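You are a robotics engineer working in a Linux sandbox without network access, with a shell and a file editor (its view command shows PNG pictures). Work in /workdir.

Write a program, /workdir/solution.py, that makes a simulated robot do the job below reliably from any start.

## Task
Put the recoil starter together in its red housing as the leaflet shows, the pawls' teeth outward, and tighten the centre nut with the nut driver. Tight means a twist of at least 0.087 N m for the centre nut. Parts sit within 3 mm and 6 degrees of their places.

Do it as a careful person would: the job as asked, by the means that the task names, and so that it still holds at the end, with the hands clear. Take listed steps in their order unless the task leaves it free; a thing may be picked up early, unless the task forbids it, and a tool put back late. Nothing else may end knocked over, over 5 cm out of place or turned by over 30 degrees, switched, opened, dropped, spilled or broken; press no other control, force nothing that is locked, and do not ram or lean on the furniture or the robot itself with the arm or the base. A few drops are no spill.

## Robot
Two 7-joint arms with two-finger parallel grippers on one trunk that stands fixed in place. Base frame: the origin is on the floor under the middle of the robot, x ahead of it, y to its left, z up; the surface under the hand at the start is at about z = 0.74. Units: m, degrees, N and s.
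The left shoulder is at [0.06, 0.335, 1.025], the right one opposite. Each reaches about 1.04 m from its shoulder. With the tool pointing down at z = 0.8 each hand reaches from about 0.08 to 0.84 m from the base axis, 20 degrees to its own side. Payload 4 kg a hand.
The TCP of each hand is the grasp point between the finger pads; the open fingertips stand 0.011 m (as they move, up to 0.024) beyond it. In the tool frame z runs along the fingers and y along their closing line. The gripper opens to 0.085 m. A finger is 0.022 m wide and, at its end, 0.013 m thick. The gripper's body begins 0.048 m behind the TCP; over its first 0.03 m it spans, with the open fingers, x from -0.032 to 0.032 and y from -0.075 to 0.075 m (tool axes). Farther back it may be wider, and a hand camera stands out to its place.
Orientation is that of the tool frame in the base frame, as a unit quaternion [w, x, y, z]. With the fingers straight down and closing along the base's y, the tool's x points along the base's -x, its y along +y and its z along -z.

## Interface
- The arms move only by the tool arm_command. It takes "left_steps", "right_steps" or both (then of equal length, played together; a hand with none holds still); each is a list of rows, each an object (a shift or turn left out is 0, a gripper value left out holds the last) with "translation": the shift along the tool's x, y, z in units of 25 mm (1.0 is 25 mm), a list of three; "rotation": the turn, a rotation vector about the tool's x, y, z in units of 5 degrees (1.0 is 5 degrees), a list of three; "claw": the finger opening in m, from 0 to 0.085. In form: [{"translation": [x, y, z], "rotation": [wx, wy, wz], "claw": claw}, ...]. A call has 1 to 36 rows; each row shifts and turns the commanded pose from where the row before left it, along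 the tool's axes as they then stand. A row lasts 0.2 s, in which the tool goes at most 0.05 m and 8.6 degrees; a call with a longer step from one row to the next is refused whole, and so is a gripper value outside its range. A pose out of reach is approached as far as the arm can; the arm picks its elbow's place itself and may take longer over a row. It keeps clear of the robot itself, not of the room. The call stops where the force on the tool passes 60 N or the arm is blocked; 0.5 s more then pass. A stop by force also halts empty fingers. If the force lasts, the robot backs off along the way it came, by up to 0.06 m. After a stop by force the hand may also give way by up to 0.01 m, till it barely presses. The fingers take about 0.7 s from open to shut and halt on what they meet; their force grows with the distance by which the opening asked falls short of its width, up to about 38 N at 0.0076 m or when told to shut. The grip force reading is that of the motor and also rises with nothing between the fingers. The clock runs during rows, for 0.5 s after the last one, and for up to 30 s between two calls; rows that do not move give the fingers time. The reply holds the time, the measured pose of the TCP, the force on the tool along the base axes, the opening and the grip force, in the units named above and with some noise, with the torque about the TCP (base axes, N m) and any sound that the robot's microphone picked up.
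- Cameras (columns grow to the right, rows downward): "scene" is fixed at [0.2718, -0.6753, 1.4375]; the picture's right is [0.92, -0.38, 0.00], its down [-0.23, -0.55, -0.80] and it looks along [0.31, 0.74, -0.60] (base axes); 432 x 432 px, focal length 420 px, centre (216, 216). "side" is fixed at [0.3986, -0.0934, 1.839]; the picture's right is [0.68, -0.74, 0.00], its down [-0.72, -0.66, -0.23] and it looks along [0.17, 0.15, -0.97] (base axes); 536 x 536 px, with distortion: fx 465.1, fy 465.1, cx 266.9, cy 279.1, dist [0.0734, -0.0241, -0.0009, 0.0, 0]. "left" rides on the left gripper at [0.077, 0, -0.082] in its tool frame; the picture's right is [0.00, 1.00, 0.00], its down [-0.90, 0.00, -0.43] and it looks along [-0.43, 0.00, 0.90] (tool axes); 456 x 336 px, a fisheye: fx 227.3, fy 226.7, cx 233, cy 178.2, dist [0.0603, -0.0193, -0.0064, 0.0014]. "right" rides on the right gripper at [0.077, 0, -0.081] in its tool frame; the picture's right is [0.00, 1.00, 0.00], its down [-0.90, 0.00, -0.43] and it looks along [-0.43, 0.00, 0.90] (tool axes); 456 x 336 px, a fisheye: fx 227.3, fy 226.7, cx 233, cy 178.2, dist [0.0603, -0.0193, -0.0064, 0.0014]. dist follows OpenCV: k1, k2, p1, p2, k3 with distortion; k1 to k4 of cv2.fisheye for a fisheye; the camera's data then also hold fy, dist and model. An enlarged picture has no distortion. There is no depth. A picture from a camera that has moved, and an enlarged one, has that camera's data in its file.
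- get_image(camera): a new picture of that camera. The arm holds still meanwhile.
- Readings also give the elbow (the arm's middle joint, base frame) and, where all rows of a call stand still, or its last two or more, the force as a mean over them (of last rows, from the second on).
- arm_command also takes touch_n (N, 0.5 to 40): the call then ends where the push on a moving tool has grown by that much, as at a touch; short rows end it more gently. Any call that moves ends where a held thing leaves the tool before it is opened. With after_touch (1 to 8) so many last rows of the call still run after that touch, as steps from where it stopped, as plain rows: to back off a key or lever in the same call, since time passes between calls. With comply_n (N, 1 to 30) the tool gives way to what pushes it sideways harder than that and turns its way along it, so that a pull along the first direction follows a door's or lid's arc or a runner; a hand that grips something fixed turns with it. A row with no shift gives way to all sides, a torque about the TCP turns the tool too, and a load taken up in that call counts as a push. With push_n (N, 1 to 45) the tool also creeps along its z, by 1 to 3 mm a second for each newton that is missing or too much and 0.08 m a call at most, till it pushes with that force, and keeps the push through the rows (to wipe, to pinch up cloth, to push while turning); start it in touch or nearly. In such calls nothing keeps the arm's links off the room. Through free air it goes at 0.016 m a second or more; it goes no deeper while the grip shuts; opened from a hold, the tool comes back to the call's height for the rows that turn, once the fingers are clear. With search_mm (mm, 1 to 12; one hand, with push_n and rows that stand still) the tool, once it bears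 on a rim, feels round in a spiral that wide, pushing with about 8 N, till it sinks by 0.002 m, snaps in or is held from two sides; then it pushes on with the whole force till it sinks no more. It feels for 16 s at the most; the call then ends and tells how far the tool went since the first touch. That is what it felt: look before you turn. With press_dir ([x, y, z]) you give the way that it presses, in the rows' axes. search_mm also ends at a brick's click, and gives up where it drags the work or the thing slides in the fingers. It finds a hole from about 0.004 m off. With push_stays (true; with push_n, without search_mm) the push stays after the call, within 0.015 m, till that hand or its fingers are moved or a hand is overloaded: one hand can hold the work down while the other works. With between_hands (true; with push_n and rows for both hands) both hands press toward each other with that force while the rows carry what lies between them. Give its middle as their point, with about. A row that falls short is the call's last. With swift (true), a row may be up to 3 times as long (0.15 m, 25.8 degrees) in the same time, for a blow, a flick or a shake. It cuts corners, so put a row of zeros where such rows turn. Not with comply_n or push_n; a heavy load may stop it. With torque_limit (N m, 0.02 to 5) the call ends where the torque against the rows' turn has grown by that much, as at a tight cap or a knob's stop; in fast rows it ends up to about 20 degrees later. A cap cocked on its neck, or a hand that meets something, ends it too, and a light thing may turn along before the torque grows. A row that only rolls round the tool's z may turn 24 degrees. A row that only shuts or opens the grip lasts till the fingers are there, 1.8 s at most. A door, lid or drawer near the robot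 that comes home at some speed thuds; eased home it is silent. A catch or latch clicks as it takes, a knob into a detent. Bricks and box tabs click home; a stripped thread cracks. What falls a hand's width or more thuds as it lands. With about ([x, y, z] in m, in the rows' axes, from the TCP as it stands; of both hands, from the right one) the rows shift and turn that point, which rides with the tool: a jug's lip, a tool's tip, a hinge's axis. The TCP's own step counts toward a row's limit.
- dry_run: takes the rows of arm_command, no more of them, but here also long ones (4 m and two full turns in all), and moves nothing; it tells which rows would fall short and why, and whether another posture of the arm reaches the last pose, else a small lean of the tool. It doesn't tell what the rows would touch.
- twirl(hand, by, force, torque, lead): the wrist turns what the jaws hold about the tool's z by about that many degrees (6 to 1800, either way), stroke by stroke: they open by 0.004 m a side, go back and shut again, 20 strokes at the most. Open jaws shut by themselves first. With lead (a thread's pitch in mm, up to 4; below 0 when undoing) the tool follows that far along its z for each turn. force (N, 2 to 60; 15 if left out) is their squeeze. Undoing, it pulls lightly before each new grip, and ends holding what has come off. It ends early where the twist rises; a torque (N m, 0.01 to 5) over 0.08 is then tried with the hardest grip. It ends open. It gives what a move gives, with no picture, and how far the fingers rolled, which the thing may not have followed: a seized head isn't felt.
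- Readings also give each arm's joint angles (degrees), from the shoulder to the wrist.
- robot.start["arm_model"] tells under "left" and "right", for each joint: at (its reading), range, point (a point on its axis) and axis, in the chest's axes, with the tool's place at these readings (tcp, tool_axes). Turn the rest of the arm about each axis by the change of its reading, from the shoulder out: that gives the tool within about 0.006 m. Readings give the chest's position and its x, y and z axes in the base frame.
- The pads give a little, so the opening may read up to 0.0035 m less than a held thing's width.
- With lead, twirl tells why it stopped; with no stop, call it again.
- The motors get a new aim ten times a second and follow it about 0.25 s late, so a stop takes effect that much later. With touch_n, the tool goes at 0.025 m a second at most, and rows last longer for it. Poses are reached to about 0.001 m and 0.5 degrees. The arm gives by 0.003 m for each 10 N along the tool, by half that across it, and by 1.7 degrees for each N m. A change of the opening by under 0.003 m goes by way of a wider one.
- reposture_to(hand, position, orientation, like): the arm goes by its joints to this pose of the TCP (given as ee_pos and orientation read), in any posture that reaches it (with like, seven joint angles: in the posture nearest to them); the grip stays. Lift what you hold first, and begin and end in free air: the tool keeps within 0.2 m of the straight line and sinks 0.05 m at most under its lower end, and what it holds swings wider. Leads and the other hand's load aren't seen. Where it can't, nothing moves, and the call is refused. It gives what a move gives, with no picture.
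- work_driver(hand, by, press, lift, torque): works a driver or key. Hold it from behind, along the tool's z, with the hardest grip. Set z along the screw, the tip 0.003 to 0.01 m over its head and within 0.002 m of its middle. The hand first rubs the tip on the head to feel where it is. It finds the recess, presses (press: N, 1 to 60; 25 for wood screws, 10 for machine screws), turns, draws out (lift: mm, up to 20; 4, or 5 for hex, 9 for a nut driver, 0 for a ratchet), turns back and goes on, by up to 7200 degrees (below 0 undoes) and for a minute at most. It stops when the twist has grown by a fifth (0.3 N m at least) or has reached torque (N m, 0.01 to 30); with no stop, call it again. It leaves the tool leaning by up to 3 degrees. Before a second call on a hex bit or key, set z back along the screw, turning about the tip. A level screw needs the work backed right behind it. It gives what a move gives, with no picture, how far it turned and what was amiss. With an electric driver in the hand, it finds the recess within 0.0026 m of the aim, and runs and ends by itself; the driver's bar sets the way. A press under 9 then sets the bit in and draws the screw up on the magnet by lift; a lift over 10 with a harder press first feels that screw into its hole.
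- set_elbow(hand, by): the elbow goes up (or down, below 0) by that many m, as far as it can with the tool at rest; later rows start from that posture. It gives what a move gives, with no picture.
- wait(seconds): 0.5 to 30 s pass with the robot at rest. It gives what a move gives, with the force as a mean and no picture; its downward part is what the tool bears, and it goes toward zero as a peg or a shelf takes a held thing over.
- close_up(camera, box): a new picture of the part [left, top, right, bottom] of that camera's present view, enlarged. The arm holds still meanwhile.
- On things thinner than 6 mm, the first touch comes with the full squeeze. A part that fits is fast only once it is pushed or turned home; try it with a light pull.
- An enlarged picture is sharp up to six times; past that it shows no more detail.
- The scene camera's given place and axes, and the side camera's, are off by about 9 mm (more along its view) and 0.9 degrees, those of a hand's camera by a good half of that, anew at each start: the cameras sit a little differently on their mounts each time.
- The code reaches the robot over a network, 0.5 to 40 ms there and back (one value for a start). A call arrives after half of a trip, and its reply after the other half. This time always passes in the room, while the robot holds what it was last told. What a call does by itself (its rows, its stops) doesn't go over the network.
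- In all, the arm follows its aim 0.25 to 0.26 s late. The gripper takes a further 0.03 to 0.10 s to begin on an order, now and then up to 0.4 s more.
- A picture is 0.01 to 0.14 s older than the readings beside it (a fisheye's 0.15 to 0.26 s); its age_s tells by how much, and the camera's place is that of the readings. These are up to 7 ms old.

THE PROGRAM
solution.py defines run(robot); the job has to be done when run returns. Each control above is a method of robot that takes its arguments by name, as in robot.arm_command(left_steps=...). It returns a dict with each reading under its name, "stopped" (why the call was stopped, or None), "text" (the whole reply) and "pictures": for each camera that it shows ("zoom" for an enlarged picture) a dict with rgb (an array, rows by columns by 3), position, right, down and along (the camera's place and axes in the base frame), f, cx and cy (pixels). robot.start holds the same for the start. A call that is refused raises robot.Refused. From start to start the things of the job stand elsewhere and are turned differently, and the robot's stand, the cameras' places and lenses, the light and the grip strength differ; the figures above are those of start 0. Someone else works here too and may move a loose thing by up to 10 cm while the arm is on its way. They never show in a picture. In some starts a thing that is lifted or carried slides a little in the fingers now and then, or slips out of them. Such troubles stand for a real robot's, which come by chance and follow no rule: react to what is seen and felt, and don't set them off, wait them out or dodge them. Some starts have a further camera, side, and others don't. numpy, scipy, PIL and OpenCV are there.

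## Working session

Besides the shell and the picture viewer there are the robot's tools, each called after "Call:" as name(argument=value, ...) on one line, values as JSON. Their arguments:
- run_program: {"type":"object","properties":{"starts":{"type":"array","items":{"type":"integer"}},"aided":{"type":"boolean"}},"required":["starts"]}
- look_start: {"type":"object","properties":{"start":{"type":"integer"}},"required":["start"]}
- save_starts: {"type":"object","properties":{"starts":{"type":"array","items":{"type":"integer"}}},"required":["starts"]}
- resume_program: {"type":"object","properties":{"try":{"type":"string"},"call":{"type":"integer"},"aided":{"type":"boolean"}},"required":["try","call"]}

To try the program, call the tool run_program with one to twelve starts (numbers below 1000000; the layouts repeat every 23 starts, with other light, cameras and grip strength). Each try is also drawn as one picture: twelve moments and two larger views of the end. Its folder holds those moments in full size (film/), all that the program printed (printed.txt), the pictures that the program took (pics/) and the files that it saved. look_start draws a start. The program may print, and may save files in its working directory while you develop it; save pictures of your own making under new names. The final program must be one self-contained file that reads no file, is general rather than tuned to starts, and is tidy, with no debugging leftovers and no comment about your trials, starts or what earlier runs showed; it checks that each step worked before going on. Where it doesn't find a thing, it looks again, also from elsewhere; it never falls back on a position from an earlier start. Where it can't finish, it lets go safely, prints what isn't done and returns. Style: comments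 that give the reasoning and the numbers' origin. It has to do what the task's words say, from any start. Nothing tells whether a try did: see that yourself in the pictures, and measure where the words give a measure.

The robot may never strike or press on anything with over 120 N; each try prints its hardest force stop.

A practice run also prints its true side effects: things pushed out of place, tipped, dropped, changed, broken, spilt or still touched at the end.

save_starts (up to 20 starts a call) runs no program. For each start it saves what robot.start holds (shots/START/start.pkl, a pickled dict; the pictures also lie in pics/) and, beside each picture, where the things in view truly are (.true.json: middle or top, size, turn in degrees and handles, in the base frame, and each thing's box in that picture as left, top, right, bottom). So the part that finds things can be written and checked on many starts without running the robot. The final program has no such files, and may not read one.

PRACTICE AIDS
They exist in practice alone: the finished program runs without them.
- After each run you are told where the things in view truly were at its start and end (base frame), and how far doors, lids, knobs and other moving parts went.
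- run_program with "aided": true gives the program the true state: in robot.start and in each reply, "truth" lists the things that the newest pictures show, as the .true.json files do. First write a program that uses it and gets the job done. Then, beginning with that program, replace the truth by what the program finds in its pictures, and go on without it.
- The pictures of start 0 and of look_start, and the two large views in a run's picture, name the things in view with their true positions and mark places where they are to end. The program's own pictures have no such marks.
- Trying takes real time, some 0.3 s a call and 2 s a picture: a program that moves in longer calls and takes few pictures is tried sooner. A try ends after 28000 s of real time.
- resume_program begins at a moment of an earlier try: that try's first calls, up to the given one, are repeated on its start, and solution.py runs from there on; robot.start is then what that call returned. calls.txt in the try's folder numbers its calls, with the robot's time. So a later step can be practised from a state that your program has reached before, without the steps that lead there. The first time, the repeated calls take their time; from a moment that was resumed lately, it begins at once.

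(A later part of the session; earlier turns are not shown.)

```bash
cd /workdir && ls && wc -l src/*.py
```

```text
build.py
dev
final.py
mont.py
pics
runs
shots
solution.py
src
src_bak_1
src_bak_2
src_bak_3
src_bak_4
src_bak_5
src_bak_6
start0
v
   104 src/a_head.py
   299 src/b_shapes.py
   288 src/c_view.py
   253 src/d_hand.py
   228 src/e_bench.py
   193 src/f_plan.py
   558 src/g_job.py
   371 src/h_driver.py
  2294 total
```

```bash
cd /workdir && cat src/a_head.py src/b_shapes.py
```

```text
"""Assembles the recoil starter as its leaflet shows and tightens the centre nut.

1. Both hand cameras are calibrated on the housing's vent slots, which also places the housing.
2. The table is surveyed, and whatever lies in the housing is taken out.
3. In the leaflet's order each part is measured, stood upright if need be, picked up, measured again in
   the fingers, fitted by touch and then looked at in its seat.
4. The nut is run down finger-tight. One hand then takes the nut driver by its neck and tightens the nut
   stroke by stroke, while the other hand's camera watches the socket. The driver goes back where it lay.

Lengths are in metres and angles in degrees; poses are 4 x 4 matrices in the base frame. The sizes of the
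parts and of the gripper were measured in calibrated close-ups.
"""
import functools
import itertools
import math

import cv2
import numpy as np
from scipy.optimize import least_squares
from scipy.spatial import cKDTree
from scipy.spatial.transform import Rotation

MM = 0.001
X, Y, Z = np.eye(3)
DOWN = np.diag([-1.0, 1.0, -1.0])     # fingers down, closing along y, camera on the robot's side


class Trouble(Exception):
    """A step has failed in a way that a fresh look and another try may mend."""


class GiveUp(Exception):
    """The job cannot be finished."""


# ---------------------------------------------------------------------------------------------- geometry

def unit(v):
    return v / (np.linalg.norm(v, axis=-1, keepdims=True) + 1e-12)


def turn(axis, degrees):
    return Rotation.from_rotvec(unit(np.asarray(axis, float)) * math.radians(degrees)).as_matrix()


def swing(a, b):
    """The shortest rotation that takes direction a to direction b."""
    axis = np.cross(a, b)
    if np.linalg.norm(axis) < 1e-9:
        axis = np.cross(a, X if abs(a[0]) < 0.9 else Y)
    return turn(axis, angle(a, b))


def angle(a, b):
    return math.degrees(math.atan2(np.linalg.norm(np.cross(a, b)), np.dot(a, b)))


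def heading(v):
    return math.degrees(math.atan2(v[1], v[0]))


def wrap(degrees, period=360.0):
    return (degrees + period / 2) % period - period / 2


def rotvec(R):
    return Rotation.from_matrix(R).as_rotvec(degrees=True)


def frame(R=np.eye(3), p=(0, 0, 0)):
    T = np.eye(4)
    T[:3, :3], T[:3, 3] = R, p
    return T


def level(p, yaw=0.0):
    return frame(turn(Z, yaw), p)


def inv(T):
    return frame(T[:3, :3].T, -T[:3, :3].T @ T[:3, 3])


def apply(T, points):
    return np.asarray(points) @ T[:3, :3].T + T[:3, 3]


def shifted(T, by):
    return frame(T[:3, :3], T[:3, 3] + by)


def turned(T, R, about):
    return frame(R @ T[:3, :3], about + R @ (T[:3, 3] - about))


def blend(A, B, s):
    R = Rotation.from_rotvec(s * rotvec(B[:3, :3] @ A[:3, :3].T), degrees=True).as_matrix()
    return frame(R @ A[:3, :3], A[:3, 3] + s * (B[:3, 3] - A[:3, 3]))


def flat_distance(a, b):
    return math.hypot(a[0] - b[0], a[1] - b[1])


# ------------------------------------------------------------------------------------------------ shapes
# Shapes are given in millimetres, with the origin under their middle and z up as assembled.

class Lathe:
    """A body of revolution about z, from (z, radius) pairs and the radius of its bore."""

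    def __init__(self, profile, bore=0.0):
        self.z, self.r = np.array(profile, float).T * MM
        self.bore = bore * MM

    def distance(self, P):
        rho, z = np.hypot(P[..., 0], P[..., 1]), P[..., 2]
        d = np.maximum(rho - np.interp(z, self.z, self.r), np.maximum(self.z[0] - z, z - self.z[-1]))
        return np.maximum(d, self.bore - rho) if self.bore else d

    def outline(self, eye, spacing):
        """Points and directions of the two lines along which a ray from the eye grazes the side."""
        n = max(2, round((self.z[-1] - self.z[0]) / spacing))
        z = self.z[0] + (np.arange(n) + 0.5) / n * (self.z[-1] - self.z[0])
        r = np.interp(z, self.z, self.r)
        slope = (np.interp(z + 0.1 * MM, self.z, self.r) - r) / (0.1 * MM)
        cosine = (r + slope * (eye[2] - z)) / (math.hypot(eye[0], eye[1]) + 1e-9)
        z, r, slope, cosine = (np.tile(v[np.abs(cosine) < 0.95], 2) for v in (z, r, slope, cosine))
        a = math.atan2(eye[1], eye[0]) + np.arccos(cosine) * np.repeat([1, -1], len(z) // 2)
        return (np.c_[r * np.cos(a), r * np.sin(a), z],
                unit(np.c_[slope * np.cos(a), slope * np.sin(a), np.ones(len(z))]))

    def skin(self):
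        heights = np.linspace(self.z[0], self.z[-1], 2 + int((self.z[-1] - self.z[0]) / (4 * MM)))
        rings = [(np.interp(z, self.z, self.r), z) for z in heights]
        if self.bore:
            rings.append((self.bore, self.z[-1]))
        return np.vstack([sample(ring(r / MM, z / MM), 3 * MM)[0] for r, z in rings])


class Prism:
    """An upright prism on a convex polygon whose corners run anticlockwise, with a bore of some radius along z."""

    def __init__(self, polygon, bottom, top, bore=0.0):
        self.polygon, self.bottom, self.top, self.bore = np.array(polygon, float), bottom, top, bore * MM
        side = np.roll(self.polygon, -1, 0) - self.polygon
        self.normals = unit(np.c_[side[:, 1], -side[:, 0]])
        self.offsets = (self.normals * self.polygon).sum(1) * MM

    def distance(self, P):
        side = (P[..., :2] @ self.normals.T - self.offsets).max(-1)
        d = np.maximum(side, np.maximum(self.bottom * MM - P[..., 2], P[..., 2] - self.top * MM))
        return np.maximum(d, self.bore - np.hypot(P[..., 0], P[..., 1])) if self.bore else d

    def edges(self):
        return ([loop(self.polygon, self.bottom), loop(self.polygon, self.top)]
                + [[(x, y, self.bottom), (x, y, self.top)] for x, y in self.polygon])

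    def corners(self):
        return np.vstack([loop(self.polygon, self.bottom)[1:], loop(self.polygon, self.top)[1:]]) * MM

    def skin(self):
        return np.vstack([self.corners()] + [sample(edge, 3 * MM)[0] for edge in self.edges()])


def rectangle(length, width, x=0.0, y=0.0, yaw=0.0):
    corners = np.array([(-1, -1), (1, -1), (1, 1), (-1, 1)]) * (length / 2, width / 2) + (x, y)
    return corners @ turn(Z, yaw)[:2, :2].T


def regular(radius, sides):
    a = np.arange(sides) * 2 * math.pi / sides
    return radius * np.c_[np.cos(a), np.sin(a)]


def loop(polygon, z):
    return np.array([(x, y, z) for x, y in [*polygon, polygon[0]]], float)


def ring(radius, z):
    return loop(regular(radius, 72), z)


def sample(line, spacing):
    """Evenly spaced points on a polyline, and its direction at each."""
    line = np.array(line, float) * MM
    step = np.diff(line, axis=0)
    ends = np.r_[0, np.cumsum(np.linalg.norm(step, axis=1))]
    n = max(round(ends[-1] / spacing), 12 if len(line) > 12 else 1)
    s = (np.arange(n) + 0.5) / n * ends[-1]
    i = np.searchsorted(ends, s) - 1
    return line[i] + unit(step[i]) * (s - ends[i])[:, None], unit(step[i])


class Rest:
    """A way in which a part can lie.

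    down is the part's own direction that then points down, and period the yaw after which it looks the same
    (0 if it is round). A part that lies wrongly is next turned onto another side; it may be let go short of
    that by some degrees, as it topples the rest of the way."""

    def __init__(self, down, period=0, onto=None, short=0):
        self.down, self.period, self.onto, self.short = unit(np.array(down, float)), period, onto, short

    def rotations(self, step):
        return [turn(Z, yaw) @ swing(self.down, -Z) for yaw in np.arange(0, max(self.period, 1), step)]


class Pinch:
    """A direction in which the fingers can close on a part, and the part's width that way.

    patch lies midway between the two faces that the pads meet, and ledge is the height of any wider portion
    under the pads. A rough pinch will do to move a part, but not to fit it."""

    def __init__(self, axis, width, xs, ys, zs, ledge=0, rough=False):
        self.axis, self.width, self.ledge, self.rough = axis, width * MM, ledge * MM, rough
        self.patch = np.array(list(itertools.product(xs, ys, zs)), float) * MM


def diameters(width, bottom, top, angles=range(0, 180, 10), **options):
    return [Pinch(turn(Z, a) @ X, width, [0], [0], np.linspace(bottom, top, 8), **options) for a in angles]


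class Shape:
    """A rigid body: solids for hiding and collisions, and the edges that show in a picture."""

    def __init__(self, name, solids, edges, spacing, rests=(Rest(-Z),), pinches=()):
        self.name, self.solids, self.spacing, self.rests, self.pinches = name, solids, spacing * MM, rests, pinches
        self.points, self.directions = map(np.vstack, zip(*(sample(e, self.spacing) for e in edges)))
        self.skin = np.vstack([solid.skin() for solid in solids])
        self.middle = (self.skin.min(0) + self.skin.max(0)) / 2
        self.radius = np.linalg.norm(self.skin - self.middle, axis=1).max()
        self.height = self.skin[:, 2].max()

    def distance(self, P):
        """Roughly the distance of points from the body, negative inside it."""
        return np.min([solid.distance(P) for solid in self.solids], axis=0)

    def hides(self, P, eye, steps):
        """Whether the body stands between points and the eye, all in its own frame."""
        path = P[:, None] + unit(eye - P)[:, None] * steps[:, None]
        return (self.distance(path) < -0.1 * MM).any(1)

    def seen(self, T, eye, blockers=()):
        """The edge points and their directions that an eye sees with the body at T."""
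        own_eye = apply(inv(T), eye)
        parts = [(self.points, self.directions)]
        parts += [s.outline(own_eye, self.spacing) for s in self.solids if isinstance(s, Lathe)]
        P, D = map(np.vstack, zip(*parts))
        keep = ~self.hides(P, own_eye, np.geomspace(0.4 * MM, 2 * self.radius, 14))
        P, D = apply(T, P[keep]), D[keep] @ T[:3, :3].T
        for shape, pose in blockers:
            keep = ~shape.hides(apply(inv(pose), P), apply(inv(pose), eye), np.arange(2, 90, 2) * MM)
            P, D = P[keep], D[keep]
        return P, D

    def attitudes(self, step, leaning=False):
        """The rotations in which the body may lie flat, or those in which it may lean on something."""
        flat = [R for rest in self.rests for R in rest.rotations(step)]
        if not leaning:
            return flat
        tilts = [(14, 45), (28, 30), (42, 30), (56, 30)] if len(flat) < 50 else [(25, 60)]
        return [turn(turn(Z, a) @ X, tilt) @ R for tilt, apart in tilts for a in range(0, 360, apart) for R in flat]

    def centre(self, T):
        return apply(T, self.middle)

    def lowest(self, T):
        return apply(T, self.skin)[:, 2].min()

    def resting(self, R, point, floor):
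        """The pose with rotation R that has its middle over a point and stands on a floor."""
        T = frame(R, np.asarray(point) - R @ self.middle)
        return shifted(T, Z * (floor - self.lowest(T)))


def tube(name, radius, bore, height, spacing, coils=(), **options):
    circles = [(radius, 0), (radius, height), (bore, 0), (bore, height)] + [(radius, z) for z in coils]
    return Shape(name, [Lathe([(0, radius), (height, radius)], bore)], [ring(*c) for c in circles], spacing, **options)


# The sizes are those of the edges as they show; the edges are bevelled by about 0.3 mm.
# A disc that lies upside down topples right way up once it has been turned 25 degrees past standing on its edge.
EITHER_WAY_UP = [Rest(-Z), Rest(Z, onto=-Z, short=65)]
CASSETTE = tube('spring cassette', 29, 7.7, 12, 3, rests=EITHER_WAY_UP,
                pinches=[*diameters(58, 3.5, 12), *diameters(58, 0, 8.5, rough=True)])
COILS = Shape('coils', CASSETTE.solids, [ring(radius, 12) for radius in (14, 18, 22)], 3)      # on the cassette's top
BLUE_WASHER = tube('blue washer', 16.9, 7.7, 4.9, 2, pinches=diameters(33.8, 1.5, 4.9))
STEEL_WASHER = tube('steel washer', 10.7, 3.35, 1.9, 1.5, pinches=diameters(21.4, 0, 1.9))
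SPRING = tube('friction spring', 10.1, 8, 12, 1.5, coils=[6], rests=[Rest(-Z), Rest(Y, 180, onto=-Z, short=25)],
              pinches=[*diameters(20.2, 2, 10), Pinch(Z, 12, [-8, 0, 8], [-4, 0, 4], [6], rough=True)])
PLATE = Shape('guide plate', [Lathe([(0, 33.7), (2.3, 33.7)], 3.5), Lathe([(2.3, 13.7), (12, 13.7)], 3.5)],
              [ring(33.7, 0), ring(33.7, 2.3), ring(13.7, 2.3), ring(13.7, 12), ring(3.5, 12), ring(3.5, 0)], 3,
              rests=EITHER_WAY_UP, pinches=[*diameters(27.4, 5.5, 12, ledge=2.3), *diameters(67.4, 0, 2.3, rough=True)])

NUT_BODY = Prism(regular(5.6, 6), 0, 4.7)       # M6: 10 mm across the flats, corners on x
NUT = Shape('centre nut', [NUT_BODY], NUT_BODY.edges() + [ring(3.45, 0), ring(3.45, 4.7)], 0.9,
            rests=[Rest(-Z, 60), Rest(Y, 180, onto=-Z, short=30)],
            pinches=[*diameters(9.8, 0, 4.7, (30, 90, 150)), *diameters(11.2, 0, 4.7, rough=True),
                     Pinch(Z, 4.7, [-3, 3], [-3, 0, 3], [2.35], rough=True)])

POCKET_X, POCKET_DEPTH = 27, 5.5                # the pockets lie on the reel's x axis
REEL_BLOCK = Prism(rectangle(79.8, 47.6), 16, 29.8, 7.7)
REEL = Shape('rope reel', [Lathe([(0, 69.8), (16, 69.8)], 7.7), REEL_BLOCK],
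             [ring(69.8, 0), ring(69.8, 16), ring(7.7, 29.8), *REEL_BLOCK.edges(),
              *(loop(rectangle(11.6, 25.5, x), 29.8) for x in (POCKET_X, -POCKET_X))], 3, rests=[Rest(-Z, 180)],
             pinches=[Pinch(Y, 47.6, [-8, 0, 8], [0], [20, 24, 28], ledge=16)])

# The pawl is a bar along y, rounded at -y. Its tooth points along x and is flush with the bar's top.
# It stays upright only if it is set down squarely, but topples safely onto its broad back.
PAWL_BAR = Prism([(4.8, 11.9), (-4.8, 11.9), (-4.8, -9.4), (-4.1, -11.2), (-2.3, -11.9), (2.3, -11.9), (4.1, -11.2),
                  (4.8, -9.4)], 0, 14.9)
PAWL_TOOTH = Prism([(4, 11.9), (4, -2.7), (4.8, -2.7), (14.7, 11.9)], 6.8, 14.9)
PAWL = Shape('pawl', [PAWL_BAR, PAWL_TOOTH],
             [loop(PAWL_BAR.polygon, 0), loop([*PAWL_BAR.polygon[1:], *PAWL_TOOTH.polygon[2:]], 14.9),
              [(4.8, 11.9, 0), (4.8, 11.9, 6.8), (14.7, 11.9, 6.8), (4.8, -2.7, 6.8)],
              [(14.7, 11.9, 6.8), (14.7, 11.9, 14.9)], [(-4.8, 11.9, 0), (-4.8, 11.9, 14.9)]], 1.5,
             rests=[Rest(-Z, 360), Rest(-X, 360, onto=-Z, short=6), Rest(Z, 360, onto=-X, short=25),
                    Rest(Y, 360, onto=-X, short=30), Rest(-Y, 360, onto=-X, short=30),
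                    Rest((0.91, -0.41, 0), 360, onto=Y, short=28), Rest((0.57, 0, -0.82), 360, onto=-Z, short=0)],
             pinches=[Pinch(Y, 23.8, [-2, 0, 2], [0], range(1, 15)),
                      Pinch(Z, 14.9, [-4, 0, 4], range(-10, 11, 2), [7.45], rough=True),
                      Pinch(X, 9.6, [0], [-9, -7.5, -6], range(2, 15, 2), rough=True)])

# The driver's origin is the mouth of its socket; z runs to the end of the handle, which is 34 mm wide and
# 30 mm high as it lies. It rests on the socket and the handle, so its axis rises by 2.5 degrees.
SOCKET_PROFILE = [(0, 7.3), (22.5, 7.3), (28.5, 3.1)]
SOCKET = Shape('socket', [Lathe(SOCKET_PROFILE)], [ring(r, z) for z, r in SOCKET_PROFILE], 0.9)
DRIVER = Shape('nut driver', [Lathe([*SOCKET_PROFILE, (125.5, 3.1)]),
                              Lathe([(125.5, 8), (127.5, 11.5), (132.5, 13.2), (146.5, 12.3), (160.5, 15), (175.5, 16.5),
                                     (215.5, 16.8), (222.5, 16), (227.5, 13), (230.5, 7)])],
               [ring(7.3, 0), ring(8, 125.5), ring(9, 230)], 2.5, rests=[Rest((1, 0, -0.04), 360)])


def lying_driver(point, yaw, floor, pitch=0):
    return DRIVER.resting(turn(Z, yaw) @ turn(Y, pitch) @ swing(DRIVER.rests[0].down, -Z), point, floor)


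# Heights on the housing count from the table top, and one ear points along -x.
FLOOR, POST_TOP, STUD_TOP = 16, 72, 96
SLOT_RADIUS, SLOT_HEIGHT = 56 * MM, 16 * MM   # 18 dark slots, the first at 10 degrees
BOARD = Prism(rectangle(199, 229), 0, 12)
EARS = [Prism(rectangle(17, 18, 90, 0, a), 12, 42) for a in (60, 180, 300)]
HOUSING = Shape('housing', [BOARD, *EARS, Lathe([(12, 82), (FLOOR, 82)]), Lathe([(FLOOR, 82), (42, 82)], 79.5),
                            Lathe([(FLOOR, 7), (70, 7), (POST_TOP, 5.4)]), Lathe([(POST_TOP, 3), (STUD_TOP, 3)])],
                [*(edge for solid in (BOARD, *EARS) for edge in solid.edges()),
                 *(loop(rectangle(27.5, 5, 56, 0, a), FLOOR) for a in range(10, 360, 20)),
                 *(ring(*circle) for circle in ((82, 12), (82, 42), (79.5, 42), (79.5, FLOOR), (7, FLOOR), (7, 70)))], 4)
SCREWS = np.vstack([loop(rectangle(177, 206), 12)[1:], loop(regular(93, 6)[1::2], 42)[1:]]) * MM

# The holder is a board with two ribs along y, on which the washers lie, and a peg.
HOLDER_BOARD = Prism(rectangle(200, 180), 0, 16)
HOLDER_RIBS = [Prism(rectangle(8, 36, -60, 50), 16, 24), Prism(rectangle(8, 36, 0, 50), 16, 24),
               Prism(regular(6, 8) + (60, 50), 16, 24)]
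HOLDER = Shape('holder', [HOLDER_BOARD, *HOLDER_RIBS],
               HOLDER_BOARD.edges() + [loop(rib.polygon, z) for rib in HOLDER_RIBS for z in (16, 24)], 4,
               rests=[Rest(-Z, 360)])

# The leaflet is an A3 sheet that rises along x from its lower edge, which is the y axis.
LEAFLET_SLOPE = 60
LEAFLET_SHEET = Prism(rectangle(297, 420, 148.5), -150, 0)
LEAFLET = Shape('leaflet', [LEAFLET_SHEET], [[(60, -210, 0), (0, -210, 0), (0, 210, 0), (60, 210, 0)]], 5)


def tip_length(opening):
    """How far the fingertips stand beyond the TCP; they swing on an arc as they open."""
    return float(np.interp(opening, [0, 0.022, 0.034, 0.045, 0.058, 0.07, 0.085],
                           [0.0241, 0.024, 0.023, 0.0217, 0.0191, 0.0161, 0.0108]))


def gripper_boxes(width, play=0.0):
    """The gripper as boxes in the tool frame (rows of x0, x1, y0, y1, z0, z1), the eight of the fingers first.

    They take in the room that each finger needs to open by play."""
    y, out, tip = width / 2 / MM, (width / 2 + play) / MM, tip_length(width) / MM
    finger = [(-11, 11, y, out + 7.5, tip - 5, tip), (-11, 11, y, out + 13.5, tip - 42, tip - 5),
              (-19, 19, y, out + 33, tip - 62, tip - 42), (-20, 20, y, 76, -95, tip - 58)]
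    mirrored = [(x0, x1, -y1, -y0, z0, z1) for x0, x1, y0, y1, z0, z1 in finger]
    body = [(-32, 32, -45, 45, -100, -46.5), (-46, 46, -46, 46, -330, -100), (-63, -38, -18, 18, -122, -83),
            (40, 100, -17, 17, -125, -81), (40, 82, -52, 52, -172, -140)]
    return np.array(finger + mirrored + body) * MM


class Fingers:
    """The two fingers at some opening, as something that hides edges from the hand's camera."""

    def __init__(self, opening):
        self.boxes = gripper_boxes(opening)[[0, 1, 2, 4, 5, 6]] + np.tile([-0.7 * MM, 0.7 * MM], 3)

    def distance(self, P):
        return box_distance(P, self.boxes)

    hides = Shape.hides


def box_corners(boxes):
    return boxes[:, list(itertools.product((0, 1), (2, 3), (4, 5)))].reshape(-1, 3)


def box_distance(P, boxes):
    beyond = np.maximum(boxes[:, 0::2] - P[..., None, :], P[..., None, :] - boxes[:, 1::2])
    return (np.linalg.norm(np.maximum(beyond, 0), axis=-1) + np.minimum(beyond.max(-1), 0)).min(-1)
```

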